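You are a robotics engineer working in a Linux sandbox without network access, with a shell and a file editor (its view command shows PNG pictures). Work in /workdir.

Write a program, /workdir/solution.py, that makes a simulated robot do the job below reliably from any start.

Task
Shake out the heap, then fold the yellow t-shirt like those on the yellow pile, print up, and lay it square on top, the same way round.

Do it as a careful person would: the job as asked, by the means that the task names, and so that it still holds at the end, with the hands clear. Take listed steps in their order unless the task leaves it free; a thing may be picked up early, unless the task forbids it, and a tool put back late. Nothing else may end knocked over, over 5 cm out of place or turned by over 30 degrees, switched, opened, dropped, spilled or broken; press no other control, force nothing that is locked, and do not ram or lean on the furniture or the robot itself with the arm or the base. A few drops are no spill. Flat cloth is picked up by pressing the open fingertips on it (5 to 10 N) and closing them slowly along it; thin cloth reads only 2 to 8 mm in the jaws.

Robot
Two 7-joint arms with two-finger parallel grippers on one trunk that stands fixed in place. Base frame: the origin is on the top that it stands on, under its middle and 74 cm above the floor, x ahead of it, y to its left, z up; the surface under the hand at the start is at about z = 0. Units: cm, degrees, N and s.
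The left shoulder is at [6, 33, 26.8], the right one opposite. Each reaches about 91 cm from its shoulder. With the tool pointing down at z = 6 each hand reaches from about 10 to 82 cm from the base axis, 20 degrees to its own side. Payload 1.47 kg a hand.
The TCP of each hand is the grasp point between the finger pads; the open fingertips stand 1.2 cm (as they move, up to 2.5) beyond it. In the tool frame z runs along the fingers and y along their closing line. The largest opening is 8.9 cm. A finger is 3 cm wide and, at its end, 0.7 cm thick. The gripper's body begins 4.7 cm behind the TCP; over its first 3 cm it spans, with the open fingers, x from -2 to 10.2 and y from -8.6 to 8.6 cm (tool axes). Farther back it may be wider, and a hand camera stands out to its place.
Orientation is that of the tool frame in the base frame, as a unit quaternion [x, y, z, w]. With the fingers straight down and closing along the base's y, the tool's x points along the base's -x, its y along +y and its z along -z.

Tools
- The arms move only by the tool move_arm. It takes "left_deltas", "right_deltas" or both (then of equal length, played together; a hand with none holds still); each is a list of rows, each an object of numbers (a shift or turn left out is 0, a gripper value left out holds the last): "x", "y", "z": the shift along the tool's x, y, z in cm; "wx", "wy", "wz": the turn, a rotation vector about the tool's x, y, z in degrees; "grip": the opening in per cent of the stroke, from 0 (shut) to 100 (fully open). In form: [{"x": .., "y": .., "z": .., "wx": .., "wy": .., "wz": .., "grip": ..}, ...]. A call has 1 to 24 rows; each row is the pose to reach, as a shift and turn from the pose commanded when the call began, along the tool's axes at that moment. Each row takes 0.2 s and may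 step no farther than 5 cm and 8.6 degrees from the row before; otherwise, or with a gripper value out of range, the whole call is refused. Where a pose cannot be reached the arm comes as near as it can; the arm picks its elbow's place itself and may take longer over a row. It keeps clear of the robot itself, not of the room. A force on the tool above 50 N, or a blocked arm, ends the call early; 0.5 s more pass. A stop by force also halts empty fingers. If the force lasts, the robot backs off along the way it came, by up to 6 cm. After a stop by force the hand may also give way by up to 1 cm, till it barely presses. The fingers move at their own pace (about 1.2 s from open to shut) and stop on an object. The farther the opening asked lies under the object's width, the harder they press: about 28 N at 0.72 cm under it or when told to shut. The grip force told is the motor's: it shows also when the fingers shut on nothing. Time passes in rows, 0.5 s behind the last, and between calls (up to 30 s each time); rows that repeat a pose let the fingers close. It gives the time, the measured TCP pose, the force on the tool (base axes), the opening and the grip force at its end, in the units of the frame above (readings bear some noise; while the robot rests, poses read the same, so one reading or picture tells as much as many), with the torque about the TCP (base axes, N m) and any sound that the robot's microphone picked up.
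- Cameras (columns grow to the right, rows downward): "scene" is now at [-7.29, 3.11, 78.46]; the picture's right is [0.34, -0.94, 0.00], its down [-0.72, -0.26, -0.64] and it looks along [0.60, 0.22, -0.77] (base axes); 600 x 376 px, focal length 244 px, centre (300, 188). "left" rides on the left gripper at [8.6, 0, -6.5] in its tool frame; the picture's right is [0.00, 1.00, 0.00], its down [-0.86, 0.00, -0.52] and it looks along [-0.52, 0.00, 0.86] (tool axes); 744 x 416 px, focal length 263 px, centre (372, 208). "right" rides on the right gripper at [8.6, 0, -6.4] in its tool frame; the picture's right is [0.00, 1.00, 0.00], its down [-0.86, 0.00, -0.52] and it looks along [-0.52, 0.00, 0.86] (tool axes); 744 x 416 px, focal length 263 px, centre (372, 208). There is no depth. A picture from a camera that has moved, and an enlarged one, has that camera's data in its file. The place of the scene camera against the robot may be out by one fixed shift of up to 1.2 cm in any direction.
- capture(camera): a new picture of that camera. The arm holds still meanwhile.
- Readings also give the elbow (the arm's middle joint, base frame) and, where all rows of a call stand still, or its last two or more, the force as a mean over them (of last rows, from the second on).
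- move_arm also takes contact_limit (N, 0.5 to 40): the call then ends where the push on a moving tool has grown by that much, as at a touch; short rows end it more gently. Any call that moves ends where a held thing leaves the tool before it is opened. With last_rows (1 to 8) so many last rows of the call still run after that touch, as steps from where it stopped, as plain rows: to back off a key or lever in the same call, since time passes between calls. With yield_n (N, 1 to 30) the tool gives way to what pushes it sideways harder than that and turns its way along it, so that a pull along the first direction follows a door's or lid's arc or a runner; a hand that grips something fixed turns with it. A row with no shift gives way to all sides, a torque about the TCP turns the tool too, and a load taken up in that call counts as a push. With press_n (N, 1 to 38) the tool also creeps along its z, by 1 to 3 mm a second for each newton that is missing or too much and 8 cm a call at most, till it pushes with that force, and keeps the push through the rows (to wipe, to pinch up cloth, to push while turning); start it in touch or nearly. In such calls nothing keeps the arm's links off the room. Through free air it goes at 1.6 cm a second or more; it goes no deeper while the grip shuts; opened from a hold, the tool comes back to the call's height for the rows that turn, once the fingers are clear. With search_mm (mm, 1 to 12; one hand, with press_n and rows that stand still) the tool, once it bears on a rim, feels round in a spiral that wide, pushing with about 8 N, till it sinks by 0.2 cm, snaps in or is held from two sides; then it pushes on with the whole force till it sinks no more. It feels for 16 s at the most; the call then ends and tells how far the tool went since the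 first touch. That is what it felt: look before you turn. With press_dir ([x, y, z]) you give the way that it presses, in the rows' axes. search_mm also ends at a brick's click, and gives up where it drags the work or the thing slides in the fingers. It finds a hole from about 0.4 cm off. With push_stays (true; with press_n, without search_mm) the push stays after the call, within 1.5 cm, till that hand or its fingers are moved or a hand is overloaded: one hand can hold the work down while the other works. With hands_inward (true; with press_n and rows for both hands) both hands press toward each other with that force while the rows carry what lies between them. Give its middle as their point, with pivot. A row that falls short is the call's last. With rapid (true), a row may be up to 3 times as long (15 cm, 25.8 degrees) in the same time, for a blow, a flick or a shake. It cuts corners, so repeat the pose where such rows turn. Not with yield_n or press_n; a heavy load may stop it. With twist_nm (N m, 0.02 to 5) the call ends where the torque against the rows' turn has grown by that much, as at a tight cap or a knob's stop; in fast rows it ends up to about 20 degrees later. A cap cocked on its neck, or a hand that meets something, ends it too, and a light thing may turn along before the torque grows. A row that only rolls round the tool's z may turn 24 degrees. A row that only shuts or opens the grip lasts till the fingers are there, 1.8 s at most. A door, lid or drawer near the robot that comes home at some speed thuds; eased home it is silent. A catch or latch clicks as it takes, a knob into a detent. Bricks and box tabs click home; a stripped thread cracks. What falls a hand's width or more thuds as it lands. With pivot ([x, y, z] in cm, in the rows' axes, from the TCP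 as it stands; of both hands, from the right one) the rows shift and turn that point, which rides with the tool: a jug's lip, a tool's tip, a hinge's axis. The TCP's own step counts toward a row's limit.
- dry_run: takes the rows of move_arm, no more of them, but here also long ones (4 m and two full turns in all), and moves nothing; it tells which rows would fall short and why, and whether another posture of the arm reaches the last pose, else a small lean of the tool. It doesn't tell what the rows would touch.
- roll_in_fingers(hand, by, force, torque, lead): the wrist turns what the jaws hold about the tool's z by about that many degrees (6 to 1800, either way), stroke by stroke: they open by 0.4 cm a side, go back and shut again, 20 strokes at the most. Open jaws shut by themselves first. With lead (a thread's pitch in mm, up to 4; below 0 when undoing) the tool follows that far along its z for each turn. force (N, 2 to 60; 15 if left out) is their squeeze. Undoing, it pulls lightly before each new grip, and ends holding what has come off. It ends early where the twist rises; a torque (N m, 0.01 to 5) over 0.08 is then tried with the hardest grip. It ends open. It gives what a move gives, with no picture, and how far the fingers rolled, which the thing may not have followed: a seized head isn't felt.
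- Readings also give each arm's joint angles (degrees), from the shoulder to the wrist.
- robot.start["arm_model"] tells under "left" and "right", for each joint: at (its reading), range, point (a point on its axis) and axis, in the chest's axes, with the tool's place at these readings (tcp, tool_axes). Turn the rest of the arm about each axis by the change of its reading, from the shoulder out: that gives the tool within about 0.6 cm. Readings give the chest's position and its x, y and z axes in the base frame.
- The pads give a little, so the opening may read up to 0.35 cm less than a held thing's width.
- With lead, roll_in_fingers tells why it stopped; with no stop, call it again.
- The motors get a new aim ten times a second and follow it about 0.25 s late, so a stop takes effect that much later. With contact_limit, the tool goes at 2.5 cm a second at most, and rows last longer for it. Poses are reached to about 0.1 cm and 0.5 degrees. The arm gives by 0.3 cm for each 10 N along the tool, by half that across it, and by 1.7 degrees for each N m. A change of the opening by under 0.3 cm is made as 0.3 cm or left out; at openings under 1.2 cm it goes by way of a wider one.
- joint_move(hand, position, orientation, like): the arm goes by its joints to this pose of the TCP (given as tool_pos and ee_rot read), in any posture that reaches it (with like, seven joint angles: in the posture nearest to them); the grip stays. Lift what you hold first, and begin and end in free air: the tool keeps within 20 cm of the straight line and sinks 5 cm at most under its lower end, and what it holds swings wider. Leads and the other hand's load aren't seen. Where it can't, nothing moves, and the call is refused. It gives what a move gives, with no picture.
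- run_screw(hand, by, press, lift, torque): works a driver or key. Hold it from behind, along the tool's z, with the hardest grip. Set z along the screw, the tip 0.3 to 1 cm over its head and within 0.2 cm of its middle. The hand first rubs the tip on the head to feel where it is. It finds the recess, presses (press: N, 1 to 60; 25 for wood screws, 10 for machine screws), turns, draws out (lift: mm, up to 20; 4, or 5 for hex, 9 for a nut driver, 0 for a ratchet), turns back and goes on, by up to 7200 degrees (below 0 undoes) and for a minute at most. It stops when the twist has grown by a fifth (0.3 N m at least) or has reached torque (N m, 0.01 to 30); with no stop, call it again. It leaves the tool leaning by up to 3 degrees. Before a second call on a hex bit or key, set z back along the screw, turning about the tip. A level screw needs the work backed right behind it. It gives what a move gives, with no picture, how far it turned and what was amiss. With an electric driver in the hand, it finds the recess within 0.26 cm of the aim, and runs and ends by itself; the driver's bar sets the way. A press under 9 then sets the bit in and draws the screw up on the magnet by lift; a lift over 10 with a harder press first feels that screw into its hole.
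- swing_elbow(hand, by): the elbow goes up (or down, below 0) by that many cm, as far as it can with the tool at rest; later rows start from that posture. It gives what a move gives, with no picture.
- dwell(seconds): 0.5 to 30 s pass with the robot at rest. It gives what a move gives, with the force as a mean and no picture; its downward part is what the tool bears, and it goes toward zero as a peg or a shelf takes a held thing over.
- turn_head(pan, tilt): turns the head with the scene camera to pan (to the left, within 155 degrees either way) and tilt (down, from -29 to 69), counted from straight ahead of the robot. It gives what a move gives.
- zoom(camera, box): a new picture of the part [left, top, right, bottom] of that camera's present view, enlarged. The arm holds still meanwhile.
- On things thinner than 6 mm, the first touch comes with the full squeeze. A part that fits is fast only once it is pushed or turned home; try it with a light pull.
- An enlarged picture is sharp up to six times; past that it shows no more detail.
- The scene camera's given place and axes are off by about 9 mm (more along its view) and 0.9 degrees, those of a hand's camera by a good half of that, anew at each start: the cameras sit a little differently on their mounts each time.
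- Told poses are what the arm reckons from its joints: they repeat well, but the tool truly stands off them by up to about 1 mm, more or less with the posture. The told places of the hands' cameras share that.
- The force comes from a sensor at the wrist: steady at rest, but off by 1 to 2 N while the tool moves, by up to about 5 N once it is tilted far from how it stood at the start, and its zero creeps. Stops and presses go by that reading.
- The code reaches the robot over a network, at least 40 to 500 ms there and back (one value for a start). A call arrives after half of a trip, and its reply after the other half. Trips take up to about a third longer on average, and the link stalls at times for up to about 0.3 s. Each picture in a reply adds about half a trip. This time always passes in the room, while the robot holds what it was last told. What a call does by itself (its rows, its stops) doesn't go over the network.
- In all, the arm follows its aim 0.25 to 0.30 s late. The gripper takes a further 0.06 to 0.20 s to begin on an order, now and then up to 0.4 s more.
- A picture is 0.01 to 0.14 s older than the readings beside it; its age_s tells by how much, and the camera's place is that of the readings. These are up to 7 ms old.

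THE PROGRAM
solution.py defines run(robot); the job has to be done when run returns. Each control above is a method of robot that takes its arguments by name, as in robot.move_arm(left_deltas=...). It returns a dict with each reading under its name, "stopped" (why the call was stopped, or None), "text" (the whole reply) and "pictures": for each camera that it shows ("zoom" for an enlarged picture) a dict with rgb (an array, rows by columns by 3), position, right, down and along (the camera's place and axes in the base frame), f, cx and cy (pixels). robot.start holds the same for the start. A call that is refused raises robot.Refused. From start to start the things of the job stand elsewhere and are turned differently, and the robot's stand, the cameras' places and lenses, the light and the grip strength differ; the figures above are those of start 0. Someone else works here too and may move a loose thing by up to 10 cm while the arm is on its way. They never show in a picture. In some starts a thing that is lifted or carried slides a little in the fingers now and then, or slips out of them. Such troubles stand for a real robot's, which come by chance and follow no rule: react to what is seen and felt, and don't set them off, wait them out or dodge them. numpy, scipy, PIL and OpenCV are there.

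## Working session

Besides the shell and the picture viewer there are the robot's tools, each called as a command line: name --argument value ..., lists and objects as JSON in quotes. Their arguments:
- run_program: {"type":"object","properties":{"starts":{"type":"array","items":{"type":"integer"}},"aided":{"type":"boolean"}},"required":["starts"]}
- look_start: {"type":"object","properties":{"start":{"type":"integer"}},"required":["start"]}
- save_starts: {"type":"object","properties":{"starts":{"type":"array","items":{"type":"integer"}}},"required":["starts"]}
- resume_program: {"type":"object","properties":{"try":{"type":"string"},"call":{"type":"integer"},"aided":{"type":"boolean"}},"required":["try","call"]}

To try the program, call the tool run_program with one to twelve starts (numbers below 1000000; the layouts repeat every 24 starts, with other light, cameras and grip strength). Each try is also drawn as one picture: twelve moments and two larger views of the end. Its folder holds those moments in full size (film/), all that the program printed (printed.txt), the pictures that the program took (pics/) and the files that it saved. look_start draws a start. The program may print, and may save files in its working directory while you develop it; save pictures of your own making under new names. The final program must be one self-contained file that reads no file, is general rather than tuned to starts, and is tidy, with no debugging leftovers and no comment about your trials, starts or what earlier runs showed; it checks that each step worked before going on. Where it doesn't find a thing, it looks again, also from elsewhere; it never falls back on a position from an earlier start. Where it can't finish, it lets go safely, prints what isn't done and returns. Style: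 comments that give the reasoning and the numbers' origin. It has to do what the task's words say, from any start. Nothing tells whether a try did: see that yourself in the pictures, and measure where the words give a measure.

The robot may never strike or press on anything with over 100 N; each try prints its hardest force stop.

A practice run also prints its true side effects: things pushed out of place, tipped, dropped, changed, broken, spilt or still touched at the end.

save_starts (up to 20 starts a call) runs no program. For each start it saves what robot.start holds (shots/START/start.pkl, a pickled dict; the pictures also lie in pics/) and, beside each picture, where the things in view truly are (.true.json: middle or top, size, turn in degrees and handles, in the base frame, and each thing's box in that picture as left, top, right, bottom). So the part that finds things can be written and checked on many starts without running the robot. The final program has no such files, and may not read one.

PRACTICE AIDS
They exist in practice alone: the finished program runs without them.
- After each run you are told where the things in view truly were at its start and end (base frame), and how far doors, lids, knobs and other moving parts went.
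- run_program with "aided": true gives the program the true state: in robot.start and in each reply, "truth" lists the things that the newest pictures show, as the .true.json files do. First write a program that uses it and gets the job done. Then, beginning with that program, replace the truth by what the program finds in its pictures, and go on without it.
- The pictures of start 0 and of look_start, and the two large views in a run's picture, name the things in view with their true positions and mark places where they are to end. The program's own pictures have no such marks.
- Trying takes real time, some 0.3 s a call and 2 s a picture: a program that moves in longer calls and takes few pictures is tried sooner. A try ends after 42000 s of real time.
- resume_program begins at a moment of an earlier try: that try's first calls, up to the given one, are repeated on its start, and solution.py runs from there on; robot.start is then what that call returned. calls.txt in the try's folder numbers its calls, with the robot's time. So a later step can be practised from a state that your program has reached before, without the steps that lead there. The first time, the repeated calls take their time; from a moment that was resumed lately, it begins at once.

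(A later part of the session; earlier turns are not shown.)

```bash
cd /workdir; cat src/b_see.py src/b_see2.py; cat src/y_log.py src/z11.py
```

```text
# -------------------------------------------------------------------- vision

def project(picture, points):
    d = np.asarray(points, float) - picture["position"]
    depth = np.maximum(d @ picture["along"], 1e-3)
    return np.stack([picture["cx"] + picture["f"] * (d @ picture["right"]) / depth,
                     picture["cy"] + picture["f"] * (d @ picture["down"]) / depth], -1)


def unproject(picture, pixels, z):
    pixels = np.asarray(pixels, float)
    ray = picture["along"] + ((pixels[..., :1] - picture["cx"]) * picture["right"]
                              + (pixels[..., 1:] - picture["cy"]) * picture["down"]) / picture["f"]
    return picture["position"] + ray * (z - picture["position"][2]) / np.minimum(ray[..., 2:], -1e-3)


def log_colour(picture, blur=0.8):
    """Logarithms of red, green and blue: their differences depend little on light and shade."""
    return np.moveaxis(np.log(cv2.GaussianBlur(picture["rgb"].astype(np.float32), (0, 0), blur) + 4), -1, 0)


def sample(picture, layer, points, outside=np.nan):
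    """Values of a per-pixel layer where the picture shows a grid of points."""
    pixels = (project(picture, points) - 0.5).astype(np.float32)
    return cv2.remap(layer.astype(np.float32), pixels[..., 0], pixels[..., 1], cv2.INTER_LINEAR,
                     borderValue=outside)


TABLE_SIZE = (80, 120)  # measured in plan views of the top


def find_room(pictures):
    """Fits the table's rectangle. Walls and floor are both warmer in colour than the grey top,
    so red over blue steps up across each of its edges, by 0.06 at the least."""
    ticks = np.arange(-110.0, 110.5)
    grid = np.stack(np.meshgrid(ticks, ticks, [0.0], indexing="ij"), -1)[:, :, 0]
    slopes = []
    for picture in pictures:
        red, _, blue = log_colour(picture, 1.0)
        warmth = cv2.GaussianBlur(sample(picture, red - blue, grid), (5, 5), 1.0)
        slope = np.nan_to_num(np.stack(np.gradient(warmth), -1))
        # Capped, so that the length of an edge counts and not its contrast.
        slopes.append(slope / np.maximum(norm(slope), 0.02)[..., None])
    slope = np.sum(slopes, 0).astype(np.float32)
    middle = len(ticks) // 2

    def fit(angle):
        turn = cv2.getRotationMatrix2D((middle, middle), -angle, 1)
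        turned = cv2.warpAffine(slope, turn, slope.shape[:2]) @ np.array([along(angle), along(angle + 90)]).T
        steps = turned * (abs(turned) > 0.9 * norm(turned)[..., None])
        score = 0
        for k in (0, 1):
            # Sum along each side, for every place of the rectangle's low corner.
            sums = np.cumsum(steps[..., k], 1 - k)
            (a, b), size = np.ogrid[middle - 45:middle, middle - 95:middle - 30], TABLE_SIZE
            sides = sums[a + size[0], b + size[1]] - sums[a + size[0], b] - sums[a, b + size[1]] + sums[a, b]
            score = score + sides
        i, j = np.unravel_index(np.argmax(score), score.shape)
        return score[i, j], angle, vec(i - 45, j - 95)

    _, angle, _ = max((fit(a) for a in np.arange(-66, 24, 3.0)), key=lambda f: f[0])
    _, angle, low = max((fit(a) for a in angle + np.arange(-2, 2.1, 0.5)), key=lambda f: f[0])
    return Room(angle, low, low + TABLE_SIZE)


def yellow_mask(picture):
    """Green squared over red times blue is e^0.55 on the shirts and about e^0.06 on the table."""
    red, green, blue = log_colour(picture)
    mask = (2 * green - red - blue > 0.3) & (red - green > -0.6) & (green > np.log(22))
    return cv2.morphologyEx(mask.astype(np.uint8), cv2.MORPH_OPEN, np.ones((3, 3), np.uint8))


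def other_things(picture, room):
    """Table points covered by something strongly coloured that is not yellow."""
    red, green, blue = log_colour(picture, 1.5)
    grid = at_height(lattice(np.arange(-60, 90, 2), np.arange(-90, 70, 2)), 1.5)
    tint = sample(picture, np.where(green > np.log(18), red + blue - 2 * green, 0), grid, 0)
    return grid[ndimage.binary_opening((tint > 0.3) & (room.inside(grid) > 2), np.ones((2, 2)))][:, :2]


def resample(outline, step):
    closed = np.r_[outline, outline[:1]]
    run = np.r_[0, np.cumsum(norm(np.diff(closed, axis=0)))]
    return np.stack([np.interp(np.arange(0, run[-1], step), run, c) for c in closed.T], -1)


class Shape:
    """An area in plan view."""

    CELL, STEP, MARGIN = 0.25, 0.3, 20.0

    def __init__(self, corners):
        self.outline = resample(corners, self.STEP)
        self.low = self.outline.min(0) - self.MARGIN
        self.mask = np.zeros(((np.ptp(self.outline, axis=0) + 2 * self.MARGIN) / self.CELL).astype(int), np.uint8)
        cv2.fillPoly(self.mask, [np.round((self.outline - self.low)[:, ::-1] / self.CELL * 16).astype(np.int32)], 1, shift=4)
        self.points = self.low + np.argwhere(self.mask) * self.CELL
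        self.area, self.centre = len(self.points) * self.CELL ** 2, self.points.mean(0)
        inner, outer = (cv2.distanceTransform(m, cv2.DIST_L2, 5) for m in (self.mask, 1 - self.mask))
        self.distance = (outer - inner) * self.CELL

    def outside(self, points):
        """How far points lie outside the rim (negative: inside)."""
        cells = np.moveaxis((np.asarray(points) - self.low) / self.CELL, -1, 0)
        return ndimage.map_coordinates(self.distance, cells.reshape(2, -1), order=1, mode="nearest").reshape(cells.shape[1:])

    def covers(self, points):
        return (self.outside(points) < 0).astype(float)

    def inward(self, points, radius=3.0):
        """The way into the cloth from rim points, and the share of a disc round them that is
        cloth: a half on a straight edge, a quarter at a square corner."""
        disc = lattice(*[np.linspace(-radius, radius, 16)] * 2).reshape(-1, 2)
        disc = disc[norm(disc) < radius]
        inside = self.covers(np.asarray(points)[..., None, :] + disc)
        return unit(inside @ disc), inside.mean(-1)

    def tips(self):
        """The rim's outward corners, the sharpest first."""
        share = ndimage.gaussian_filter1d(self.inward(self.outline)[1], 1.0, mode="wrap")
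        found = np.flatnonzero((share <= ndimage.minimum_filter1d(share, 21, mode="wrap")) & (share < 0.41))
        return self.outline[found[np.argsort(share[found])]]

    def farthest(self, measure):
        """The rim point with the greatest measure; a corner counts up to 3 cm more than an edge."""
        return self.outline[np.argmax(measure(self.outline) - 12 * self.inward(self.outline)[1])]

    def ends(self):
        first = self.farthest(lambda p: norm(p[:, None] - p[::5]).max(1))
        return first, self.farthest(lambda p: norm(p - first))

    def box(self):
        """The tightest rectangle: middle, sides, heading of the first side, share that is cloth."""
        middle, sides, angle = cv2.minAreaRect(self.outline.astype(np.float32))
        return vec(*middle), vec(*sides), angle, self.area / max(np.prod(sides), 1)


class Patch(Shape):
    """A yellow area of a picture, taken to lie at a given height."""

    def __init__(self, picture, contour, z):
        super().__init__(unproject(picture, contour + 0.5, z)[:, :2])
        self.picture, self.z = picture, z
        height, width = picture["rgb"].shape[:2]
        self.cut = bool((contour < 2).any() or (contour > (width - 3, height - 3)).any())

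    def printed(self):
        """The points that show the green print: red is below green there, well above on yellow."""
        red, green, _ = log_colour(self.picture)
        points = self.points[ndimage.binary_erosion(self.mask, iterations=4)[self.mask > 0]]
        hue = sample(self.picture, red - green, at_height(points, self.z)[:, None, :][::2], 9)[:, 0]
        return points[::2][hue < np.median(hue) - 0.28]


def patches(picture, room, z):
    """The yellow areas on the table, the largest first."""
    found = []
    for contour in cv2.findContours(yellow_mask(picture), cv2.RETR_EXTERNAL, cv2.CHAIN_APPROX_NONE)[0]:
        points = unproject(picture, contour[:, 0] + 0.5, z)[:, :2]
        if len(points) > 30 and np.mean(room.inside(points) > -3) > 0.7 and np.ptp(points, axis=0).max() < 120:
            if cv2.contourArea(points.astype(np.float32)) > 25:
                found.append(Patch(picture, contour[:, 0], z))
    return sorted(found, key=lambda patch: -patch.area)


def realign(patch, picture, point):
    """How far the cloth round a point lies from where the patch has it, as a hand camera sees
    it from near, and the share of that view which then agrees."""
    near, slack, cell = 9.0, 4.5, Patch.CELL
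    ticks = np.arange(-near, near + 0.01, cell)
    layer = 2.0 * yellow_mask(picture) - 1
    layer[int(picture["cy"] + 0.15 * picture["f"]):] = 0  # the fingers stand below this row
    seen = sample(picture, layer, at_height(point + lattice(ticks, ticks), patch.z), 0)
    ticks = np.arange(-near - slack, near + slack + 0.01, cell)
    expected = (2 * patch.covers(point + lattice(ticks, ticks)) - 1).astype(np.float32)
    match = cv2.matchTemplate(expected, seen, cv2.TM_CCORR) / max(abs(seen).sum(), 1)
    shifts = lattice(*[np.linspace(slack, -slack, len(match))] * 2)
    best = np.unravel_index(np.argmax(match - 0.002 * norm(shifts) ** 2), match.shape)
    return shifts[best], (1 + match[best]) / 2


class Packet(Frame):
    """A folded shirt: its middle, its heading toward the collar, its width and length."""

    def __init__(self, patch):
        middle, sides, angle, self.fill = patch.box()
        green = patch.printed()
        if patch.cut or len(green) < 60:
            raise Trouble("no whole folded shirt with a print is in view")
        # The print lies nearer to the fold than to the collar.
        quarter = int(np.round((heading(middle - green.mean(0)) - angle) / 90))
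        super().__init__(middle, wrap(angle + 90 * quarter))
        self.length, self.width = sides[quarter % 2], sides[1 - quarter % 2]
        self.patch = patch


# The open shirt, measured in plan views, in cm from the middle of its hem.
HEM_CORNER, ARMPIT, CUFF, SLEEVE_TIP = vec(15.3, 0), vec(15.6, 26.4), vec(19.2, 25.3), vec(24.2, 33)
SHOULDER_END, COLLAR, LENGTH, PRINT_MIDDLE = vec(14, 39.7), vec(6.6, 42.7), 43.7, vec(0, 29)
HALF_PATTERN = np.array([HEM_CORNER, ARMPIT, CUFF, SLEEVE_TIP, SHOULDER_END, COLLAR, (5.2, LENGTH), (2.5, 42.2)])
PATTERN = Shape(np.r_[HALF_PATTERN, HALF_PATTERN[::-1] * (-1, 1)])


class Shirt(Frame):
    """The pattern laid on a patch, open or doubled over along one straight edge of the patch,
    as a shirt lies after it was put down from two hands. The frame is that of the collar's side.
    misfit is the mean distance between the two rims."""

    def __init__(self, patch):
        self.patch = patch
        hull = cv2.approxPolyDP(cv2.convexHull(patch.outline.astype(np.float32)), 1.2, True)[:, 0].astype(float)
        edges = sorted(zip(hull, np.roll(hull, 1, 0)), key=lambda edge: -norm(edge[0] - edge[1]))[:2]
        self.misfit, self.crease, (x, y, angle) = min((self.fit(*edge) for edge in edges), key=lambda fit: fit[0])
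        super().__init__(vec(x, y) - PATTERN.centre[1] * along(angle), angle)
        if self.crease.local(self.world((0, LENGTH)))[1] < 0:
            super().__init__(self.crease.world(self.crease.local(self.origin) * (1, -1)), wrap(2 * self.crease.angle - 180 - angle))

    def fit(self, a, b):
        patch = self.patch
        crease = Frame(a, heading(b - a) + 90)
        crease = Frame(a, crease.angle + 180 * (crease.local(patch.centre)[1] < 0))
        rim = patch.outline[::6]
        rim = rim[crease.local(rim)[:, 1] > 1.5]
        rims = np.array([rim, crease.world(crease.local(rim) * (1, -1))])
        pattern = PATTERN.outline[::7] - PATTERN.centre

        def misfit(places):
            axes = np.stack([along(places[:, 2] - 90), along(places[:, 2])], 1)
            laid = crease.local(places[:, None, :2] + pattern @ axes)
            laid[..., 1] = abs(laid[..., 1])
            over = np.clip(patch.outside(crease.world(laid)), 0, 5).mean(-1)
            local = (rims[:, None] - places[:, None, :2]) @ axes.transpose(0, 2, 1) + PATTERN.centre
            return over + np.minimum(abs(PATTERN.outside(local).min(0)), 5).mean(-1)

        # The shirt's middle lies near the patch, or up to half its depth nearer to the crease.
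        x, y = crease.local(patch.centre)
        middles = crease.world(lattice(x + np.arange(-9, 9.1, 3), np.arange(-1, y + 4, 3)).reshape(-1, 2))
        places = np.array([(*middle, angle) for middle in middles for angle in range(0, 360, 10)])
        places = places[np.argsort(misfit(places))[:12]]
        moves = np.array(list(product((-1, 0, 1), repeat=3))) * (1, 1, 3)
        for step in (1.5, 1, 1, 0.5, 0.5, 0.25, 0.25, 0.12):
            tries = places[:, None] + step * moves
            places = tries[np.arange(len(tries)), misfit(tries.reshape(-1, 3)).reshape(len(tries), -1).argmin(1)]
        misfits = misfit(places)
        return misfits.min(), crease, places[misfits.argmin()]

    def placed(self, points):
        """Where points of the pattern lie, those beyond the crease doubled back."""
        laid = self.crease.local(self.world(points))
        laid[..., 1] = abs(laid[..., 1])
        return self.crease.world(laid)

    def doubled(self, point):
        """Whether the other side of the crease lies on or under a point of the pattern."""
        across = self.crease.world(self.crease.local(self.world(point)) * (1, -1))
        return PATTERN.outside(self.local(across)) < 0

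    def corner(self, point):
        """Where a corner of the pattern is seen, in the frame."""
        rim = self.patch.outline[norm(self.patch.outline - self.placed(point)) < 4.5]
        if not len(rim):
            raise Trouble("a corner of the shirt is hidden")
        return self.local(rim[np.argmin(self.patch.inward(rim)[1])])

    def strays(self):
        """How far the rim strays from the open pattern: on the body, and on the sleeves."""
        own, seen = PATTERN.outline, self.local(self.patch.outline)
        points = np.r_[own, seen]
        gaps = abs(np.r_[self.patch.outside(self.world(own)), PATTERN.outside(seen)])
        sleeve = (abs(points[:, 0]) > SHOULDER_END[0]) & (points[:, 1] > CUFF[1] - 4)
        return gaps[~sleeve].max(), gaps[sleeve].max()

    def shows_print(self):
        green = self.patch.printed()
        return np.sum(norm(green - self.placed(PRINT_MIDDLE)) < 8) > 20


# ================================================================ trial harness (not part of the final program)
import pickle, time, traceback, json
HEAPS = [(51.2,29.5),(43.6,-3.6),(51.6,27.2),(43.6,5.2),(48.1,-4.7),(45.8,15.9),(46.5,0.1),(47.3,28.1),(47.4,11.3),(48.8,0.5),(46.3,-3.6),(52.1,34.9),
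         (44.3,8.7),(37.4,29.2),(47.9,12.3),(43.1,-6.6),(38.4,22.8),(41.3,20.7),(47.0,16.0),(45.9,18.8),(39.7,24.8),(44.4,-4.0),(47.5,19.0),(37.8,2.5)]
class T:
    truth = {}; n = 0; k = 0; t0 = time.time(); tag = ''; job = None
def log(*a):
    with open('log.txt', 'a') as f: print(*[np.round(x, 1).tolist() if isinstance(x, (np.ndarray, float, np.floating)) else x for x in a], file=f)
def note_truth(r):
    by = {}
    for t in r.get('truth') or []: by.setdefault(t['name'], []).append(t)
    T.truth.update(by); return by
def shirt_truth(): return T.truth['yellow t-shirt'][0]
_call = Arms.call
def call(self, control, **a):
    try: r = _call(self, control, **a)
    except Exception as e:
        log('REFUSED', control, repr(e)[:300]); raise
    T.n += 1; by = note_truth(r); L = self.last
    if control in ('capture', 'zoom'):
        name = a['camera'] if control == 'capture' else 'zoom'
        p = dict(r['pictures'][name]); T.k += 1
        p['jpg'] = cv2.imencode('.jpg', p.pop('rgb')[..., ::-1], [1, 96, cv2.IMWRITE_JPEG_SAMPLING_FACTOR, cv2.IMWRITE_JPEG_SAMPLING_FACTOR_444])[1].tobytes()
        p.update(truth=by, call=T.n, reading={k: v for k, v in L.items() if k not in ('pictures', 'text', 'truth', 'arm_model')})
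        pickle.dump(p, open(f'p{T.k:03d}_{T.tag}_{name}.pkl', 'wb'))
        t = by.get('yellow t-shirt')
        log(f'[{T.n}] pic {T.k} {name}', *( ['TRUE', t[0].get('own_corners'), t[0].get('neck'), t[0].get('lies_open'), t[0].get('top_z')] if t else []))
    elif control != 'dry_run':
        out = [f"[{T.n} t={L['clock']} r={time.time()-T.t0:.0f}] {control[:4]}", {k: v for k, v in a.items() if 'deltas' not in k} or '']
        for h in HANDS:
            if h + '_deltas' in a or a.get('hand') == h:
                p = self.pose(h); e = links(h, elbow_up(h, p))[0][3]
                out += [h[0].upper(), len(a.get(h + '_deltas', [])), p, 'w', L[h + '_gripper_width'], 'F', L[h + '_force'], 'el', int(norm(self.reading(h, 'elbow') - e)), 'c', float(self.room.clearance(h, p, self.joints(h))), 'j', np.round(self.reading(h, 'joint angles')).astype(int)]
        log(*out, 'STOPPED ' + str(r['stopped']) if r.get('stopped') else '')
    return r
Arms.call = call
def traced(cls, name, show=None):
    f = getattr(cls, name)
    def g(self, *a, **k):
        old, T.tag = T.tag, (name if name not in ('look', 'take', 'correction', 'look_down', 'measure_packet', 'far_tip') else T.tag + '-' + name[:4]); log('>>', name); t = time.process_time()
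        try: r = f(self, *a, **k)
        except Trouble as e:
            log('<< TROUBLE', name, e); raise
        finally: T.tag = old
        if show: log('<<', name, *show(r), 'cpu', time.process_time() - t)
        return r
    setattr(cls, name, g)
def layout_of(robot):
    note_truth(robot.start)
    if 'yellow t-shirt' in T.truth: c = shirt_truth()['centre'][:2]
    else: c = None
    return None if c is None else int(np.argmin(norm(np.array(HEAPS) - c)))
_need = need
def need(c):
    if c < 2: log('   need', float(c))
    T.needs.append(round(float(c), 1)); _need(c)
T.needs = []
_realign = realign
def realign(patch, picture, point):
    r = _realign(patch, picture, point); log('   realign', point, r[0], round(float(r[1]), 3)); return r
def peek(self, tag):
    old, T.tag = T.tag, tag
    try:
        h = RIGHT; p = self.arms.pose(h)
        self.picture(h)
        pic = self.scene(float(np.clip(np.round(heading(p[:2]) / 20) * 20, -150, 150)) if tag != 'lifted' else 0, 58)
        c = project(pic, p[:3] - (0, 0, 0 if tag == 'laid' else 10))
        box = np.clip(np.r_[c - (110, 70), c + (110, 70)], 0, (600, 376, 600, 376)).astype(int)
        if box[2] - box[0] > 30 and box[3] - box[1] > 30: self.arms.call('zoom', camera='scene', box=box.tolist())
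    finally: T.tag = old
Job.peek = peek
for n in ('survey', 'look', 'take', 'shake_out', 'trail', 'spread', 'fold_over', 'stack', 'recover', 'look_down', 'lay_flat'): traced(Job, n)
for n in ('flat_plan', 'spread_plan'): traced(Job, n, lambda r: [r[LEFT][[0, -1]], r[RIGHT][[0, -1]]])
traced(Job, 'measure_packet', lambda p: [p.origin, float(p.angle), p.width, p.length, round(p.fill, 3)])
_ready = Job.ready
def ready(self, shirt):
    r = _ready(self, shirt)
    log('   SHIRT', shirt.origin, float(shirt.angle), 'misfit', round(float(shirt.misfit), 2), 'strays', np.array(shirt.strays()), 'print', shirt.shows_print(), 'grips', *[self.top_grip(shirt, k) for k in (1, -1)], 'ready', r)
    return r
Job.ready = ready
_recover = Job.recover
def recover(self, trouble):
    T.fails = getattr(T, 'fails', 0) + 1; log('   RECOVER', trouble)
    if T.fails > 3: raise RuntimeError('too many troubles')
    _recover(self, trouble)
Job.recover = recover
_look = Job.look
def look(self):
    r = _look(self)
    if self.arms.last['clock'] > 200 and T.tag.startswith('lay_flat') and not _ready(self, Shirt(r)): raise RuntimeError('too long')
    return r
Job.look = look
_follow = Arms.follow
def follow(self, paths, *a, **k):
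    _follow(self, paths, *a, **k)
    if T.tag == 'spread' and len(a) and a[0] == 7: T.job.scene(0, 58)
    if T.tag == 'fold_over' and len(a) and a[0] == 3.0:
        for h in HANDS: T.job.picture(h)
Arms.follow = follow
VARIANTS = {  # layout: settings
    0:  dict(),
    5:  dict(grip_x=9.5, anchored=False, carry_opening=45),
    13: dict(opening=28, bite=2.1, carry_opening=85, final_shakes=0),
    17: dict(grip_x=9.5, opening=28, bite=2.1, roll=35.0, carry_fold_end=True),
    18: dict(roll=35.0, half_from_neck=True, final_shakes=2),
    22: dict(opening=28, bite=2.1, anchored=False, carry_fold_end=True, carry_opening=45),
    1:  dict(grip_x=9.5, anchored=False, roll=35.0, carry_anchored=True),
    3:  dict(anchored=False, carry_anchored=True, carry_opening=85, final_shakes=0),
    4:  dict(grip_x=9.5, opening=28, bite=2.1, half_from_neck=True, carry_opening=45, final_shakes=2),
    8:  dict(opening=28, bite=2.1, anchored=False, roll=35.0, carry_fold_end=True),
    12: dict(anchored=False, half_from_neck=True, carry_fold_end=True),
    15: dict(grip_x=11, opening=35, bite=2.6, anchored=False),
}
def run(robot):
    s = layout_of(robot)
    for k, v in VARIANTS.get(s, {}).items(): setattr(Style, k, v)
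    log('layout', s, VARIANTS.get(s)); T.job = job = Job(robot); log('room', job.room.angle, job.room.low, job.room.high)
    try:
        job.arms.park(); job.survey(); log('pile truth', T.truth.get('folded yellow t-shirt'))
        log('places', [(round(float(w), 1), int(f.angle), f.world((0, 21)).round().tolist()) for w, f in job.flat_places])
        job.arms.park()
        shirt = job.lay_flat(); log('FLAT', shirt.origin, float(shirt.angle)); print('flat at call', T.n)
        T.tag = 'folded'; patch = job.fold(shirt); print('folded at call', T.n)
        near = job.look_down(RIGHT, patch.centre, 1.5, 38)
        middle, sides, angle, fill = near.box(); q = int(np.round((shirt.angle + 180 * Style.half_from_neck - angle) / 90))
        packet = Frame(middle, angle + 90 * q); packet.length, packet.width, packet.patch = sides[q % 2], sides[1 - q % 2], near
        log('PACKET', middle, float(packet.angle), packet.width, packet.length, round(fill, 3), shirt_truth()); print('packet', packet.width.round(1), packet.length.round(1), round(fill, 2))
        packet.length = min(packet.length, 25)
        job.stack(packet, not Style.half_from_neck)
        T.tag = 'end'; job.look_down(RIGHT, job.pile.origin, 6, 38); job.peek('final'); log('END', shirt_truth()); print('done')
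    except Exception as e:
        log(traceback.format_exc()); print('failed:', repr(e)[:100])
        try: T.tag = 'fail'; job.scene(0, 58)
        except Exception: pass
    log('NEEDS', min(T.needs), sorted(T.needs)[:6])
```

```bash
cd /workdir; cat work/mock.py; cat work/view.py; tail -30 /tmp/mock/8/log.txt
```

```text
"""Kinematic stand-in with a scripted cloth, to find crashes and planning dead ends."""
import sys, os, pickle, time, shutil, numpy as np, cv2
from scipy.spatial.transform import Rotation as Rot
PILES={0:(35,-41,0),1:(-30,-38,-60),2:(28,-48,10),3:(-27,-42,-20),4:(-20,-38,-45),5:(30,-55,0),6:(-32,-41,-55),7:(22,-55,10),8:(-21,-40,-20),9:(-25,-37,-45),10:(-22,-38,-40),11:(32,-48,0),
12:(-25,-35,-40),13:(16,-56,0),14:(-24,-35,-45),15:(-28,-42,-70),16:(12,-58,0),17:(12,-54,-15),18:(25,-64,0),19:(30,-55,0),20:(22,-56,0),21:(-26,-45,-35),22:(31,-50,-20),23:(-34,-41,-35)}
PILES.update({0:(34.1,-38.3,1),1:(-31.4,-39.1,-59),12:(-23.5,-36.6,-37),13:(19,-55.4,-10),15:(-27.7,-41.2,-76),17:(14.4,-61.2,-14),18:(26.1,-59.9,3),22:(32.2,-58.7,-24),3:(-26.8,-44.1,-26),4:(-18.6,-39.1,-44),5:(32.6,-60.4,16),8:(-19.8,-39.2,-30)})
PINK={0:(58,-46),2:(58,-43),5:(58,-56),7:(54,-52),11:(58,-44),13:(45,-50),16:(45,-50),17:(47,-54),18:(60,-58),19:(60,-55),20:(55,-52),22:(58,-50)}
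def al(a): return np.array([np.cos(np.radians(a)),np.sin(np.radians(a))])
def W(o,a,P): P=np.array(P,float); return o+P[...,:1]*al(a-90)+P[...,1:]*al(a)
def hd(v): return np.degrees(np.arctan2(v[1],v[0]))
HALF=[(15,0),(15,22),(16.5,23.5),(22,31),(14,39),(5,42)]
TEE=HALF+[(-x,y) for x,y in HALF[::-1]]
def circ(c,r): return np.array([c+r*al(a) for a in range(0,360,20)])
class Refused(Exception): pass
class Mock:
    Refused=Refused
    def __init__(s,start,seed=0):
        s.rng=np.random.default_rng(seed+start); s.start=dict(pickle.load(open(f'/workdir/shots/{start}/start.pkl','rb'))); d=s.start
        s.p={h:np.array(d[h+'_tool_pos'],float) for h in('left','right')}; s.R={h:Rot.from_quat(d[h+'_ee_rot']).as_matrix() for h in s.p}
        s.q={h:np.array(d[h+'_joint angles'])*M.JOINT_SENSE[h] for h in s.p}; s.room=M.find_room(list(d['pictures'].values())); s.worst=(99,''); s.fz={h:0 for h in s.p}; s.swings=0
        s.w={h:8.9 for h in s.p}; s.held={h:False for h in s.p}; s.clock=0; s.pan,s.tilt=d['head pan, tilt']; s.f=d['pictures']['scene']['f']; s.vel={h:np.array([1.,0]) for h in s.p}
        c=np.array(M.HEAPS[start]); a=s.rng.uniform(0,360); s.pile=PILES[start]; s.pink=np.array(PINK.get(start,(-5,-58)),float)
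        s.set(c,a,[(11,0),(6,6),(4,11),(-5,8),(-10,6),(-9,-5),(0,-11),(7,-7)],None); s.stage=0; s.maxstep=0; s.tr=[]
        d['truth']=s.truth()
    def set(s,o,a,poly,green,corners=None,neck=(0,0),z=0.5):
        s.o,s.a,s.z=o,a,z; s.poly=W(o,a,poly); s.green=None if green is None else W(o,a,green)
        s.corners=W(o,a,corners if corners is not None else [(1,1),(2,2),(3,3),(4,1)]); s.neck=W(o,a,neck)
    def truth(s):
        return [dict(name='yellow t-shirt',centre=[*s.o,1],own_corners=[[*c,0.1] for c in s.corners.round(1).tolist()],neck=[*s.neck.round(1).tolist(),0.1],lies_open=0,top_z=1)]
    def reply(s,**k):
        r=dict(stopped=None,text='',clock=round(s.clock,1),pictures={},truth=s.truth())
        both=all(s.held.values()); v=s.p['left']-s.p['right']; pull=max(np.linalg.norm(v)-getattr(s,'taut',99),0)*0.8 if both else 0
        for h in s.p:
            r.update({h+'_tool_pos':s.p[h].round(2).tolist(),h+'_ee_rot':Rot.from_matrix(s.R[h]).as_quat().round(3).tolist(),h+'_force':(v/np.linalg.norm(v)*pull*(-1 if h=='left' else 1)).round(1).tolist()[:2]+[s.fz[h]],
                      h+'_gripper_width':0.35 if s.held[h] else round(s.w[h],2),h+'_elbow':M.links(h,s.q[h])[0][3].tolist(),h+'_joint angles':(s.q[h]*M.JOINT_SENSE[h]).round(1).tolist()})
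        r.update(k); return r
    def move_arm(s,left_deltas=None,right_deltas=None,rapid=False,press_n=None,**k):
        was=dict(s.held); n=0; rel={}
        for h,rows in (('left',left_deltas),('right',right_deltas)):
            if not rows: continue
            if not 1<=len(rows)<=24 or (n and n!=len(rows)): raise Refused('rows')
            n=len(rows); p0,R0=s.p[h].copy(),s.R[h].copy()
            for r in rows:
                assert all(type(v) is float for v in r.values()),r
                p=p0+R0@[r.get(c,0) for c in 'xyz']; R=R0@Rot.from_rotvec([r.get('w'+c,0) for c in 'xyz'],degrees=True).as_matrix()
                m=3 if rapid else 1; turn=np.degrees(Rot.from_matrix(s.R[h].T@R).magnitude())
                if np.linalg.norm(p-s.p[h])>5*m-0.1 or turn>8.6*m-0.1: raise Refused(f'step {np.linalg.norm(p-s.p[h])} {turn}')
                if np.linalg.norm((p-s.p[h])[:2])>1: s.vel[h]=(p-s.p[h])[:2]
                P0,P1=M.pose_of(h,s.p[h],s.R[h]),M.pose_of(h,p,R); P1[3]=P0[3]+M.wrap(P1[3]-P0[3]); s.q[h]=M.joints_along(h,P0+np.array([[.33],[.67],[1]])*(P1-P0),s.q[h])[-1]
                s.worst=min(s.worst,(round(float(s.room.clearance(h,P1,s.q[h])),1),f'{h} {M.T.tag} {M.T.n+1}')); s.fz[h]=7 if press_n else 0
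                s.p[h],s.R[h]=p,R
                assert p[2]>2.3,('too low',p)
                if 'grip' in r:
                    if not 0<=r['grip']<=100: raise Refused('grip')
                    s.w[h]=r['grip']*0.089
                    if r['grip']>10 and s.held[h]: s.held[h]=False; rel[h]=p
            if press_n: s.p[h][2]=2.7; s.held[h]=s.w[h]<0.1; s.taut=np.linalg.norm(s.p['left']-s.p['right'])+s.rng.uniform(0,5); s.lifted=False
            if s.held[h] and s.p[h][2]>40: s.lifted=True
        s.clock+=0.2*n+0.6+(1.2 if press_n else 0)
        one=[h for h in s.p if s.held[h]]
        if len(one)==1 and s.stage<2 and s.lifted and s.p[one[0]][2]<14:
            s.lifted=False; h=one[0]; s.set(s.p[h][:2].copy(),hd(-s.vel[h]),[(0,0),(8,20),(7,34),(s.rng.uniform(-5,5),s.rng.uniform(38,46)),(-8,30)],None)
        if len(rel)==2:
            o=(rel['left']+rel['right'])[:2]/2; sp=np.linalg.norm(rel['left']-rel['right'])/2+2; a=hd(-s.vel['left'])+s.rng.normal(0,2); s.stage=max(s.stage,1)+1; k=s.rng.choice([-1,1])
            TEE=[tuple(p) for p in np.r_[M.HALF_PATTERN,M.HALF_PATTERN[::-1]*(-1,1)]]
            if s.stage==2:
                A,B=M.HEM_CORNER*(k,1),M.SLEEVE_TIP*(-k,1); f=M.Frame((A+B)/2,hd(B-A)+90); L=f.local(M.PATTERN.points); L[:,1]=abs(L[:,1]); L[:,0]*=s.rng.choice([-1,1])
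                im=np.zeros((400,400),np.uint8); im[tuple(np.round(L*4+200).astype(int).T)]=1; im=cv2.morphologyEx(im,cv2.MORPH_CLOSE,np.ones((3,3),np.uint8))
                c=max(cv2.findContours(im,0,1)[0],key=len)[::3,0,::-1]; up=s.rng.random()<0.5
                s.set(o,a,(c-200)/4,L[np.argmin(np.linalg.norm(M.PATTERN.points-M.PRINT_MIDDLE,axis=1))] if up else None); s.stage=3
            elif s.stage==4: s.set(o+38.5*al(a)+s.rng.normal(0,0.7,2),a+180,TEE,None,[(15,0),(-15,0),(22,31),(-22,31)],(0,40))
            if s.stage==5: s.set(s.o,s.a,[(9.3,0),(9.3,41.5)]+TEE[5:],None)
            if s.stage==6: s.set(s.o,s.a,[(9.3,0),(9.3,42.5),(-9.3,42.5),(-9.3,0)],None)
            if s.stage==7:
                y=0 if M.Style.half_from_neck else 21.5
                s.set(s.o,s.a,[(9.3,y-.5),(9.3,y+21.5),(-9.3,y+21.5),(-9.3,y-.5)],(0,y+14),z=1.5)
        if len(rel)==1 and s.stage>=7: s.set(np.array(s.pile[:2],float),s.pile[2],[(9.5,10.5),(-9.5,10.5),(-9.5,-10.5),(9.5,-10.5)],(0,-3.5),z=6)
        return s.reply()
    def turn_head(s,pan,tilt):
        if abs(pan)>155 or not -29<=tilt<=69: raise Refused('head')
        s.pan,s.tilt=pan,tilt; s.clock+=1.3; return s.reply()
    def dry_run(s,**k): return {}
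    def dwell(s,seconds): s.clock+=seconds; return s.reply()
    def swing_elbow(s,hand,by):
        P=M.pose_of(hand,s.p[hand],s.R[hand]); q=s.q[hand]
        for _ in range(150):
            c=M.approach(hand,q+2*np.r_[np.eye(7)[[0,2]],-np.eye(7)[[0,2]]],np.tile(P,(4,1)),3); c=c[((c>M.JOINT_RANGE[0]+3)&(c<M.JOINT_RANGE[1]-3)).all(1)]
            if not len(c): break
            z=M.links(hand,c)[0][:,3,2]
            if z.max()<M.links(hand,q)[0][3,2]+1e-3: break
            q=c[z.argmax()]
        s.q[hand]=q; s.clock+=1.5; s.swings+=1; return s.reply()
    def cam(s,c):
        if c=='scene':
            a=np.r_[al(s.pan)*np.cos(np.radians(s.tilt)),-np.sin(np.radians(s.tilt))]; r=np.r_[al(s.pan-90),0]
            return dict(position=np.r_[-7.7*al(s.pan),78],right=r,down=np.cross(a,r),along=a,f=s.f,cx=300,cy=188),(600,376)
        R=s.R[c]; return dict(position=s.p[c]+R@[8.6,0,-6.5],right=R@[0,1,0],down=R@[-.857,0,-.515],along=R@[-.515,0,.857],f=263,cx=372,cy=208),(744,416)
    def draw(s,p,size):
        im=np.full((size[1],size[0],3),(125,125,118),np.uint8); u,v=np.meshgrid(np.arange(size[0])+.5,np.arange(size[1])+.5); uv=np.dstack([u,v]); o=np.array(s.pile[:2],float); a=s.pile[2]
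        for P,z,col in [(circ(s.pink,10),1,(150,70,90)),(W(o,a,[(9.5,10.5),(-9.5,10.5),(-9.5,-10.5),(9.5,-10.5)]),4.1,(170,125,30)),(circ(W(o,a,(0,-3.5)),2.5),4.1,(50,85,55)),(s.poly,s.z,(170,125,30))]+([] if s.green is None else [(circ(s.green,2.5),s.z,(50,85,55))]):
            D=M.resample(P,0.5); D=np.c_[D,np.full(len(D),z)]; ok=(D-p['position'])@p['along']>3
            if ok.sum()>3: cv2.fillPoly(im,[np.round((M.project(p,D[ok]).clip(-5000,5000)-.5)*16).astype(np.int32)],col,shift=4)
        return dict(p,rgb=im)
    def capture(s,camera): s.clock+=0.15; return s.reply(pictures={camera:s.draw(*s.cam(camera))})
    def zoom(s,camera,box):
        p,size=s.cam(camera); assert all(type(b) is int for b in box); k=min(size[0]/(box[2]-box[0]),size[1]/(box[3]-box[1])); c=np.array([box[0]+box[2],box[1]+box[3]])/2
        p.update(f=p['f']*k,cx=(p['cx']-c[0])*k+size[0]/2,cy=(p['cy']-c[1])*k+size[1]/2); return s.reply(pictures={'zoom':s.draw(p,size)})
if __name__=='__main__':
    import importlib.util
    for start in map(int,sys.argv[1:]):
        d=f'/tmp/mock/{start}'; shutil.rmtree(d,ignore_errors=True); os.makedirs(d); os.chdir(d)
        spec=importlib.util.spec_from_file_location('sol','/workdir/solution.py'); M=importlib.util.module_from_spec(spec); spec.loader.exec_module(M)
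        t=time.time(); m=Mock(start); print('---',start); M.run(m)
        print('   clock',round(m.clock),'cpu',round(time.time()-t),'swings',m.swings,'worst',m.worst)
import glob,pickle,re,sys,os
import numpy as np, cv2
sys.path.insert(0,'/workdir/work'); from sheet import *
exec(''.join(open('/workdir/src/'+f).read() for f in ('a_geo.py','b_see.py','b_see2.py','c_arm.py')))
def load(f):
    p=pickle.load(open(f,'rb'))
    if 'jpg' in p: p['rgb']=np.ascontiguousarray(cv2.imdecode(np.frombuffer(p['jpg'],np.uint8),1)[...,::-1])
    p['file']=f; return p
def bgr(p,gain=None):
    im=np.ascontiguousarray(p['rgb'][...,::-1]); g=gain or min(2.0,135/np.median(im)); return cv2.convertScaleAbs(im,alpha=g)
def start_of(d): return int(re.search(r'start(\d+)',d).group(1))
def runs(r): return sorted(glob.glob(f'/workdir/runs/{r:03d}_*'),key=start_of)
def room_of(d):
    m=re.search(r'room (\S+) (\[.*?\]) (\[.*?\])',open(d+'/log.txt').read()); return Room(float(m.group(1)),eval(m.group(2)),eval(m.group(3)))
def dot(im,p,P,col=(0,0,255),r=3,z=0.3):
    P=np.array(P,float); P=P if len(P)==3 else np.r_[P,z]
    cv2.circle(im,tuple(project(p,P).astype(int)),r,col,-1)
def truth_dots(im,p):
    t=p['truth'].get('yellow t-shirt')
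    if t:
        for i,c in enumerate(t[0]['own_corners']): dot(im,p,c,(0,0,255) if i<2 else (255,0,0))
        dot(im,p,t[0]['neck'],(0,255,0))
def presses(d):
    """(call, hand, pose, width, force, pose before, force before)"""
    L=[l for l in open(d+'/log.txt') if re.match(r'\[\d+ t=',l)]; out=[]
    pat=r'([LR]) \d+ (\[[^\]]*\]) w (\S+) F (\[[^\]]*\])'
    for a,b in zip(L,L[1:]):
        if 'press_n' in b:
            pre={m[0]:m for m in re.findall(pat,a)}; dt=float(re.search(r't=(\S+)',b).group(1))-float(re.search(r't=(\S+)',a).group(1))
            for m in re.findall(pat,b):
                if m[0] in pre: out.append((int(b[1:b.index(' ')]),{'L':'left','R':'right'}[m[0]],np.array(eval(m[1])),float(m[2]),eval(m[3]),eval(pre[m[0]][1]),eval(pre[m[0]][3]),dt))
    return out
def plan_view(pa,sh=None,half=34,s=6,extra=()):
    cx,cy=pa.centre; im,_=topview(pa.picture,cx-half,cx+half,cy-half,cy+half,s,pa.z); im=cv2.convertScaleAbs(im,alpha=min(2.0,135/np.median(pa.picture['rgb'])))
    px=lambda P: np.stack([(cy+half-P[...,1])*s,(cx+half-P[...,0])*s],-1).astype(np.int32)
    if sh is not None: cv2.polylines(im,[px(sh.placed(PATTERN.outline))],True,(255,0,0),1)
    t=pa.picture.get('truth',{}); t=t.get('yellow t-shirt') if isinstance(t,dict) else None
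    if t:
        for i,c in enumerate(t[0]['own_corners']+[t[0]['neck']]): cv2.circle(im,tuple(px(np.array(c[:2]))),3,[(0,0,255),(0,0,255),(255,0,255),(255,0,255),(0,255,0)][i],-1)
    for P in extra: cv2.circle(im,tuple(px(np.array(P[:2]))),5,(255,255,255),2)
    return im
   need -9.6
<< TROUBLE fold_over there is no room for the arms there
Traceback (most recent call last):
  File "/workdir/solution.py", line 1437, in run
    T.tag = 'folded'; patch = job.fold(shirt); print('folded at call', T.n)
                              ~~~~~~~~^^^^^^^
  File "/workdir/solution.py", line 1254, in fold
    return self.fold_over(patch, half_fold(shirt, *sides, hem, neck), Style.half_opening)
           ~~~~~~~~~~~~~~^^^^^^^^^^^^^^^^^^^^^^^^^^^^^^^^^^^^^^^^^^^^^^^^^^^^^^^^^^^^^^^^
  File "/workdir/solution.py", line 1355, in g
    try: r = f(self, *a, **k)
             ~^^^^^^^^^^^^^^^
  File "/workdir/solution.py", line 1240, in fold_over
    self.arms.follow({hand: shifted(path[1:], shifts[hand]) for hand, path in plan.paths.items()}, 3.0)
    ~~~~~~~~~~~~~~~~^^^^^^^^^^^^^^^^^^^^^^^^^^^^^^^^^^^^^^^^^^^^^^^^^^^^^^^^^^^^^^^^^^^^^^^^^^^^^^^^^^^
  File "/workdir/solution.py", line 1409, in follow
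    _follow(self, paths, *a, **k)
    ~~~~~~~^^^^^^^^^^^^^^^^^^^^^^
  File "/workdir/solution.py", line 720, in follow
    need(self.foresee(hand, path).rooms[0] + 0.5)
    ~~~~^^^^^^^^^^^^^^^^^^^^^^^^^^^^^^^^^^^^^^^^^
  File "/workdir/solution.py", line 1370, in need
    T.needs.append(round(float(c), 1)); _need(c)
                                        ~~~~~^^^
  File "/workdir/solution.py", line 564, in need
    raise Trouble("there is no room for the arms there")
sol.Trouble: there is no room for the arms there

[116] pic 39 scene TRUE [[51.4, 18.2, 0.1], [50.0, 18.3, 0.1], [48.5, 18.3, 0.1], [49.3, 20.4, 0.1]] [52.8, 18.2, 0.1] 0 1
NEEDS -9.6 [-9.6, 0.8, 0.8, 1.6, 2.2, 2.2]
```

View /workdir/start0/pics/000_scene.png

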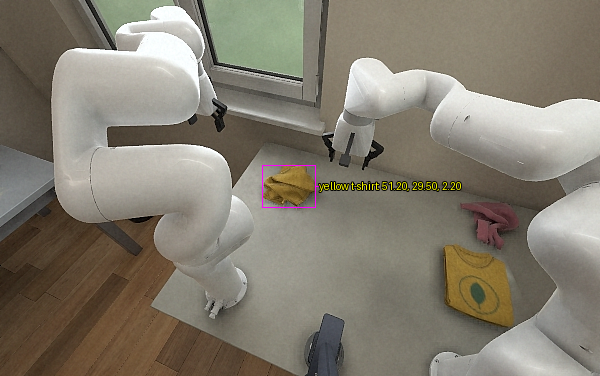

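```bash
cd /workdir; grep -n "places\|FLAT\|room " /tmp/mock/8/log.txt | cut -c1-900; sed -n '/FLAT/,$p' /tmp/mock/8/log.txt | grep -v pic | cut -c1-330 | head -70
```

```text
2:room -44.5 [-25.0, -57.0] [55.0, 63.0]
20:places [(-16.3, -180, [36.0, 10.0]), (-15.8, -165, [36.0, 6.0]), (-14.4, -150, [37.0, 4.0]), (-14.2, -135, [37.0, 4.0]), (-15.7, -120, [36.0, 8.0]), (-18.2, -105, [36.0, 11.0]), (-28.1, -90, [37.0, 13.0]), (-19.4, -75, [38.0, 9.0]), (-16.7, -60, [37.0, 7.0]), (-24.4, -45, [38.0, 6.0]), (-22.9, -30, [37.0, 6.0]), (-20.1, -15, [38.0, 9.0]), (-15.3, 0, [36.0, 6.0]), (-15.3, 15, [33.0, 8.0]), (-15.3, 30, [34.0, 10.0]), (-21.4, 45, [35.0, 7.0]), (-16.6, 60, [38.0, 7.0]), (-21.3, 75, [39.0, 6.0]), (-17.0, 90, [37.0, 7.0]), (-19.3, 105, [38.0, 12.0]), (-15.5, 120, [39.0, 12.0]), (-14.8, 135, [40.0, 10.0]), (-15.7, 150, [37.0, 5.0]), (-17.0, 165, [35.0, 8.0])]
118:FLAT [52.8, 18.2] 223.5
170:<< TROUBLE fold_over there is no room for the arms there
194:    raise Trouble("there is no room for the arms there")
195:sol.Trouble: there is no room for the arms there
FLAT [52.8, 18.2] 223.5
>> fold_over
>> take
[81 t=106.1 r=12] move {'rapid': True} L 7 [41.9, 27.2, 12.0, -136.6, 0.0, -0.0] w 2.5 F [-0.0, -0.0, 0] el 4 c 7.8 j [46, -13, -37, 148, -11, 43, -119] R 7 [13.0, 12.5, 12.0, 43.4, -0.0, 0.0] w 2.5 F [0.0, 0.0, 0] el 2 c 6.1 j [41, 9, 41, 128, -8, 46, 44] 
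   realign [41.9, 27.2] [0.0, 0.0] 1.0
   realign [13.0, 12.5] [0.0, 0.0] 1.0
[84 t=107.6 r=12] move  L 3 [41.9, 27.2, 3.3, -136.5, 0.0, -0.0] w 2.5 F [-0.0, -0.0, 0] el 1 c 7.8 j [49, 5, -38, 151, 7, 25, -133] R 3 [13.0, 12.5, 3.3, 43.5, -0.0, 0.0] w 2.5 F [0.0, 0.0, 0] el 6 c 6.1 j [46, 22, 34, 130, -22, 34, 54] 
[85 t=110.0 r=12] move {'press_n': 7} L 3 [41.9, 27.2, 2.7, -136.5, 0.0, -0.0] w 2.5 F [-0.0, -0.0, 7] el 1 c 5.5 j [49, 5, -38, 151, 7, 25, -133] R 3 [13.0, 12.5, 2.7, 43.5, -0.0, 0.0] w 2.5 F [0.0, 0.0, 7] el 6 c 5.6 j [46, 22, 34, 130, -22, 34, 54] 
[86 t=112.0 r=12] move {'press_n': 7} L 1 [41.9, 27.2, 2.7, -136.5, 0.0, -0.0] w 0.4 F [-0.0, -0.0, 7] el 2 c 8.0 j [48, 6, -38, 151, 10, 24, -134] R 1 [13.0, 12.5, 2.7, 43.5, -0.0, 0.0] w 0.4 F [0.0, 0.0, 7] el 6 c 5.8 j [47, 22, 34, 130, -23, 33, 54] 
[87 t=115.2 r=12] move  L 13 [48.4, 20.4, 3.6, -136.6, -24.1, 25.3] w 0.4 F [-0.0, -0.0, 0] el 7 c 7.8 j [50, 40, -31, 101, 4, 75, -120] R 13 [32.2, -7.7, 3.6, 43.4, -24.2, 25.4] w 0.4 F [0.0, 0.0, 0] el 1 c 6.2 j [12, 12, 17, 143, 44, 46, -52] 
[90 t=117.5 r=12] move  L 7 [48.4, 20.4, 12.6, -136.6, -24.1, 25.3] w 2.5 F [-0.0, -0.0, 0] el 6 c 7.9 j [52, 32, -34, 98, 1, 86, -120] R 7 [32.2, -7.7, 12.6, 43.4, -24.2, 25.4] w 2.5 F [0.0, 0.0, 0] el 0 c 6.2 j [11, -3, 16, 141, 40, 60, -44] 
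[91 t=119.7 r=12] move {'rapid': True} L 8 [29.0, 33.0, 32.0, 0.0, 0.0, 0.0] w 4.0 F [-0.0, -0.0, 0] el 13 c 7.8 j [35, -55, -20, 141, -16, 92, 22] R 8 [28.6, -29.0, 32.0, 10.0, 0.0, 0.0] w 4.0 F [0.0, 0.0, 0] el 6 c 7.6 j [-6, -51, 10, 141, 8, 89, -10] 
[92 t=121.2 r=12] swin {'hand': 'left', 'by': 30} L 0 [29.0, 33.0, 32.0, 0.0, 0.0, 0.0] w 4.0 F [-0.0, -0.0, 0] el 0 c 7.8 j [0, -50, 0, 141, 0, 89, 0] 
>> look
>> fold_over
>> take
[95 t=123.3 r=13] move {'rapid': True} L 7 [61.3, 6.4, 12.0, 43.5, 0.0, 0.0] w 2.5 F [-0.0, -0.0, 0] el 3 c 4.2 j [10, 35, 20, 88, -13, 59, 77] R 7 [44.9, -21.2, 12.0, 43.5, 0.0, 0.0] w 2.5 F [0.0, 0.0, 0] el 0 c 2.3 j [-2, -3, 18, 140, 1, 43, -28] 
   realign [61.3, 6.3] [0.0, 0.0] 1.0
   realign [44.9, -21.2] [-0.2, 0.0] 1.0
[98 t=124.8 r=13] move  L 3 [61.3, 6.3, 3.3, 43.5, 0.0, 0.0] w 2.5 F [-0.0, -0.0, 0] el 4 c 4.9 j [11, 43, 18, 91, -16, 49, 79] R 3 [44.6, -21.2, 3.3, 43.5, 0.0, 0.0] w 2.5 F [0.0, 0.0, 0] el 1 c 1.5 j [-1, 10, 17, 143, -7, 28, -22] 
[99 t=127.2 r=13] move {'press_n': 7} L 3 [61.3, 6.3, 2.7, 43.5, 0.0, 0.0] w 2.5 F [-0.0, -0.0, 7] el 4 c 4.9 j [11, 43, 18, 91, -16, 49, 79] R 3 [44.6, -21.2, 2.7, 43.5, 0.0, 0.0] w 2.5 F [0.0, 0.0, 7] el 1 c 1.5 j [-1, 10, 17, 143, -7, 28, -22] 
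[100 t=129.2 r=13] move {'press_n': 7} L 1 [61.3, 6.3, 2.7, 43.5, 0.0, 0.0] w 0.4 F [-0.0, -0.0, 7] el 4 c 5.0 j [11, 44, 18, 91, -16, 48, 79] R 1 [44.6, -21.2, 2.7, 43.5, 0.0, 0.0] w 0.4 F [0.0, 0.0, 7] el 1 c 1.5 j [-1, 11, 17, 143, -7, 26, -21] 
[101 t=132.4 r=13] move  L 13 [54.1, 13.8, 3.6, 43.4, 24.1, -25.3] w 0.4 F [-0.0, -0.0, 0] el 12 c 7.6 j [-28, 32, 42, 142, -6, -14, 55] R 13 [25.6, -1.1, 3.6, 43.4, 24.2, -25.4] w 0.4 F [0.0, 0.0, 0] el 8 c 7.3 j [26, 25, 49, 132, -53, 67, 70] 
[104 t=134.7 r=13] move  L 7 [54.1, 13.8, 12.6, 43.4, 24.1, -25.3] w 2.5 F [-0.0, -0.0, 0] el 11 c 7.9 j [-54, 22, 70, 143, -7, 0, 60] R 7 [25.6, -1.1, 12.6, 43.4, 24.2, -25.4] w 2.5 F [0.0, 0.0, 0] el 3 c 7.9 j [19, 8, 57, 132, -38, 71, 55] 
[105 t=136.1 r=13] move {'rapid': True} L 4 [29.0, 33.0, 32.0, 0.0, -0.0, 0.0] w 4.0 F [-0.0, -0.0, 0] el 21 c 6.8 j [-128, 61, 152, 139, -25, 98, 34] R 4 [28.7, -29.0, 32.0, 10.0, -0.0, 0.0] w 4.0 F [0.0, 0.0, 0] el 0 c 7.5 j [12, -50, -1, 141, -1, 89, 1] 
[106 t=137.6 r=13] swin {'hand': 'left', 'by': 30} L 0 [29.0, 33.0, 32.0, 0.0, -0.0, 0.0] w 4.0 F [-0.0, -0.0, 0] el 5 c 0.1 j [-167, 51, 172, 141, -6, 89, 8] 
>> look
>> fold_over
>> take
   need 0.8
[109 t=141.0 r=13] move  L 13 [46.8, 22.3, 12.0, -76.6, -0.0, 0.0] w 4.0 F [0.0, -0.0, 0] el 0 c 4.1 j [-145, 0, 160, 136, 0, 44, -62] R 13 [56.6, 12.0, 12.0, -46.6, -7.0, 7.3] w 4.0 F [-0.0, 0.0, 0] el 2 c 2.9 j [29, 50, 16, 62, -3, 69, 87] 
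   realign [46.8, 22.3] [0.0, 0.0] 1.0
   realign [56.6, 12.0] [0.0, 0.0] 1.0
[112 t=142.5 r=13] move  L 3 [46.8, 22.3, 3.3, -76.7, -0.0, 0.0] w 4.0 F [0.0, -0.0, 0] el 2 c 3.5 j [-146, -13, 162, 139, 9, 29, -68] R 3 [56.6, 12.0, 3.3, -46.6, -6.8, 7.3] w 4.0 F [-0.0, 0.0, 0] el 3 c 3.6 j [29, 56, 16, 66, -3, 59, 86] 
[113 t=144.9 r=13] move {'press_n': 7} L 3 [46.8, 22.3, 2.7, -76.7, -0.0, 0.0] w 4.0 F [0.0, -0.0, 7] el 2 c 3.5 j [-146, -13, 162, 139, 9, 29, -68] R 3 [56.6, 12.0, 2.7, -46.6, -6.8, 7.3] w 4.0 F [-0.0, 0.0, 7] el 3 c 3.6 j [29, 56, 16, 66, -3, 59, 86] 
[114 t=146.9 r=13] move {'press_n': 7} L 1 [46.8, 22.3, 2.7, -76.7, -0.0, 0.0] w 0.4 F [0.0, -0.0, 7] el 2 c 3.4 j [-146, -14, 162, 139, 9, 28, -69] R 1 [56.6, 12.0, 2.7, -46.6, -6.8, 7.3] w 0.4 F [-0.0, 0.0, 7] el 3 c 3.6 j [29, 57, 15, 66, -4, 59, 86] 
[115 t=148.4 r=13] swin {'hand': 'left', 'by': 30} L 0 [46.8, 22.3, 2.7, -76.7, -0.0, 0.0] w 0.4 F [0.0, -0.0, 7] el 1 c 0.0 j [-157, -14, 172, 139, 4, 28, -65] 
   need -9.6
<< TROUBLE fold_over there is no room for the arms there
Traceback (most recent call last):
  File "/workdir/solution.py", line 1437, in run
    T.tag = 'folded'; patch = job.fold(shirt); print('folded at call', T.n)
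                              ~~~~~~~~^^^^^^^
  File "/workdir/solution.py", line 1254, in fold
    return self.fold_over(patch, half_fold(shirt, *sides, hem, neck), Style.half_opening)
           ~~~~~~~~~~~~~~^^^^^^^^^^^^^^^^^^^^^^^^^^^^^^^^^^^^^^^^^^^^^^^^^^^^^^^^^^^^^^^^
  File "/workdir/solution.py", line 1355, in g
    try: r = f(self, *a, **k)
             ~^^^^^^^^^^^^^^^
  File "/workdir/solution.py", line 1240, in fold_over
    self.arms.follow({hand: shifted(path[1:], shifts[hand]) for hand, path in plan.paths.items()}, 3.0)
    ~~~~~~~~~~~~~~~~^^^^^^^^^^^^^^^^^^^^^^^^^^^^^^^^^^^^^^^^^^^^^^^^^^^^^^^^^^^^^^^^^^^^^^^^^^^^^^^^^^^
  File "/workdir/solution.py", line 1409, in follow
    _follow(self, paths, *a, **k)
    ~~~~~~~^^^^^^^^^^^^^^^^^^^^^^
  File "/workdir/solution.py", line 720, in follow
    need(self.foresee(hand, path).rooms[0] + 0.5)
    ~~~~^^^^^^^^^^^^^^^^^^^^^^^^^^^^^^^^^^^^^^^^^
  File "/workdir/solution.py", line 1370, in need
    T.needs.append(round(float(c), 1)); _need(c)
                                        ~~~~~^^^
  File "/workdir/solution.py", line 564, in need
    raise Trouble("there is no room for the arms there")
sol.Trouble: there is no room for the arms there

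NEEDS -9.6 [-9.6, 0.8, 0.8, 1.6, 2.2, 2.2]
```

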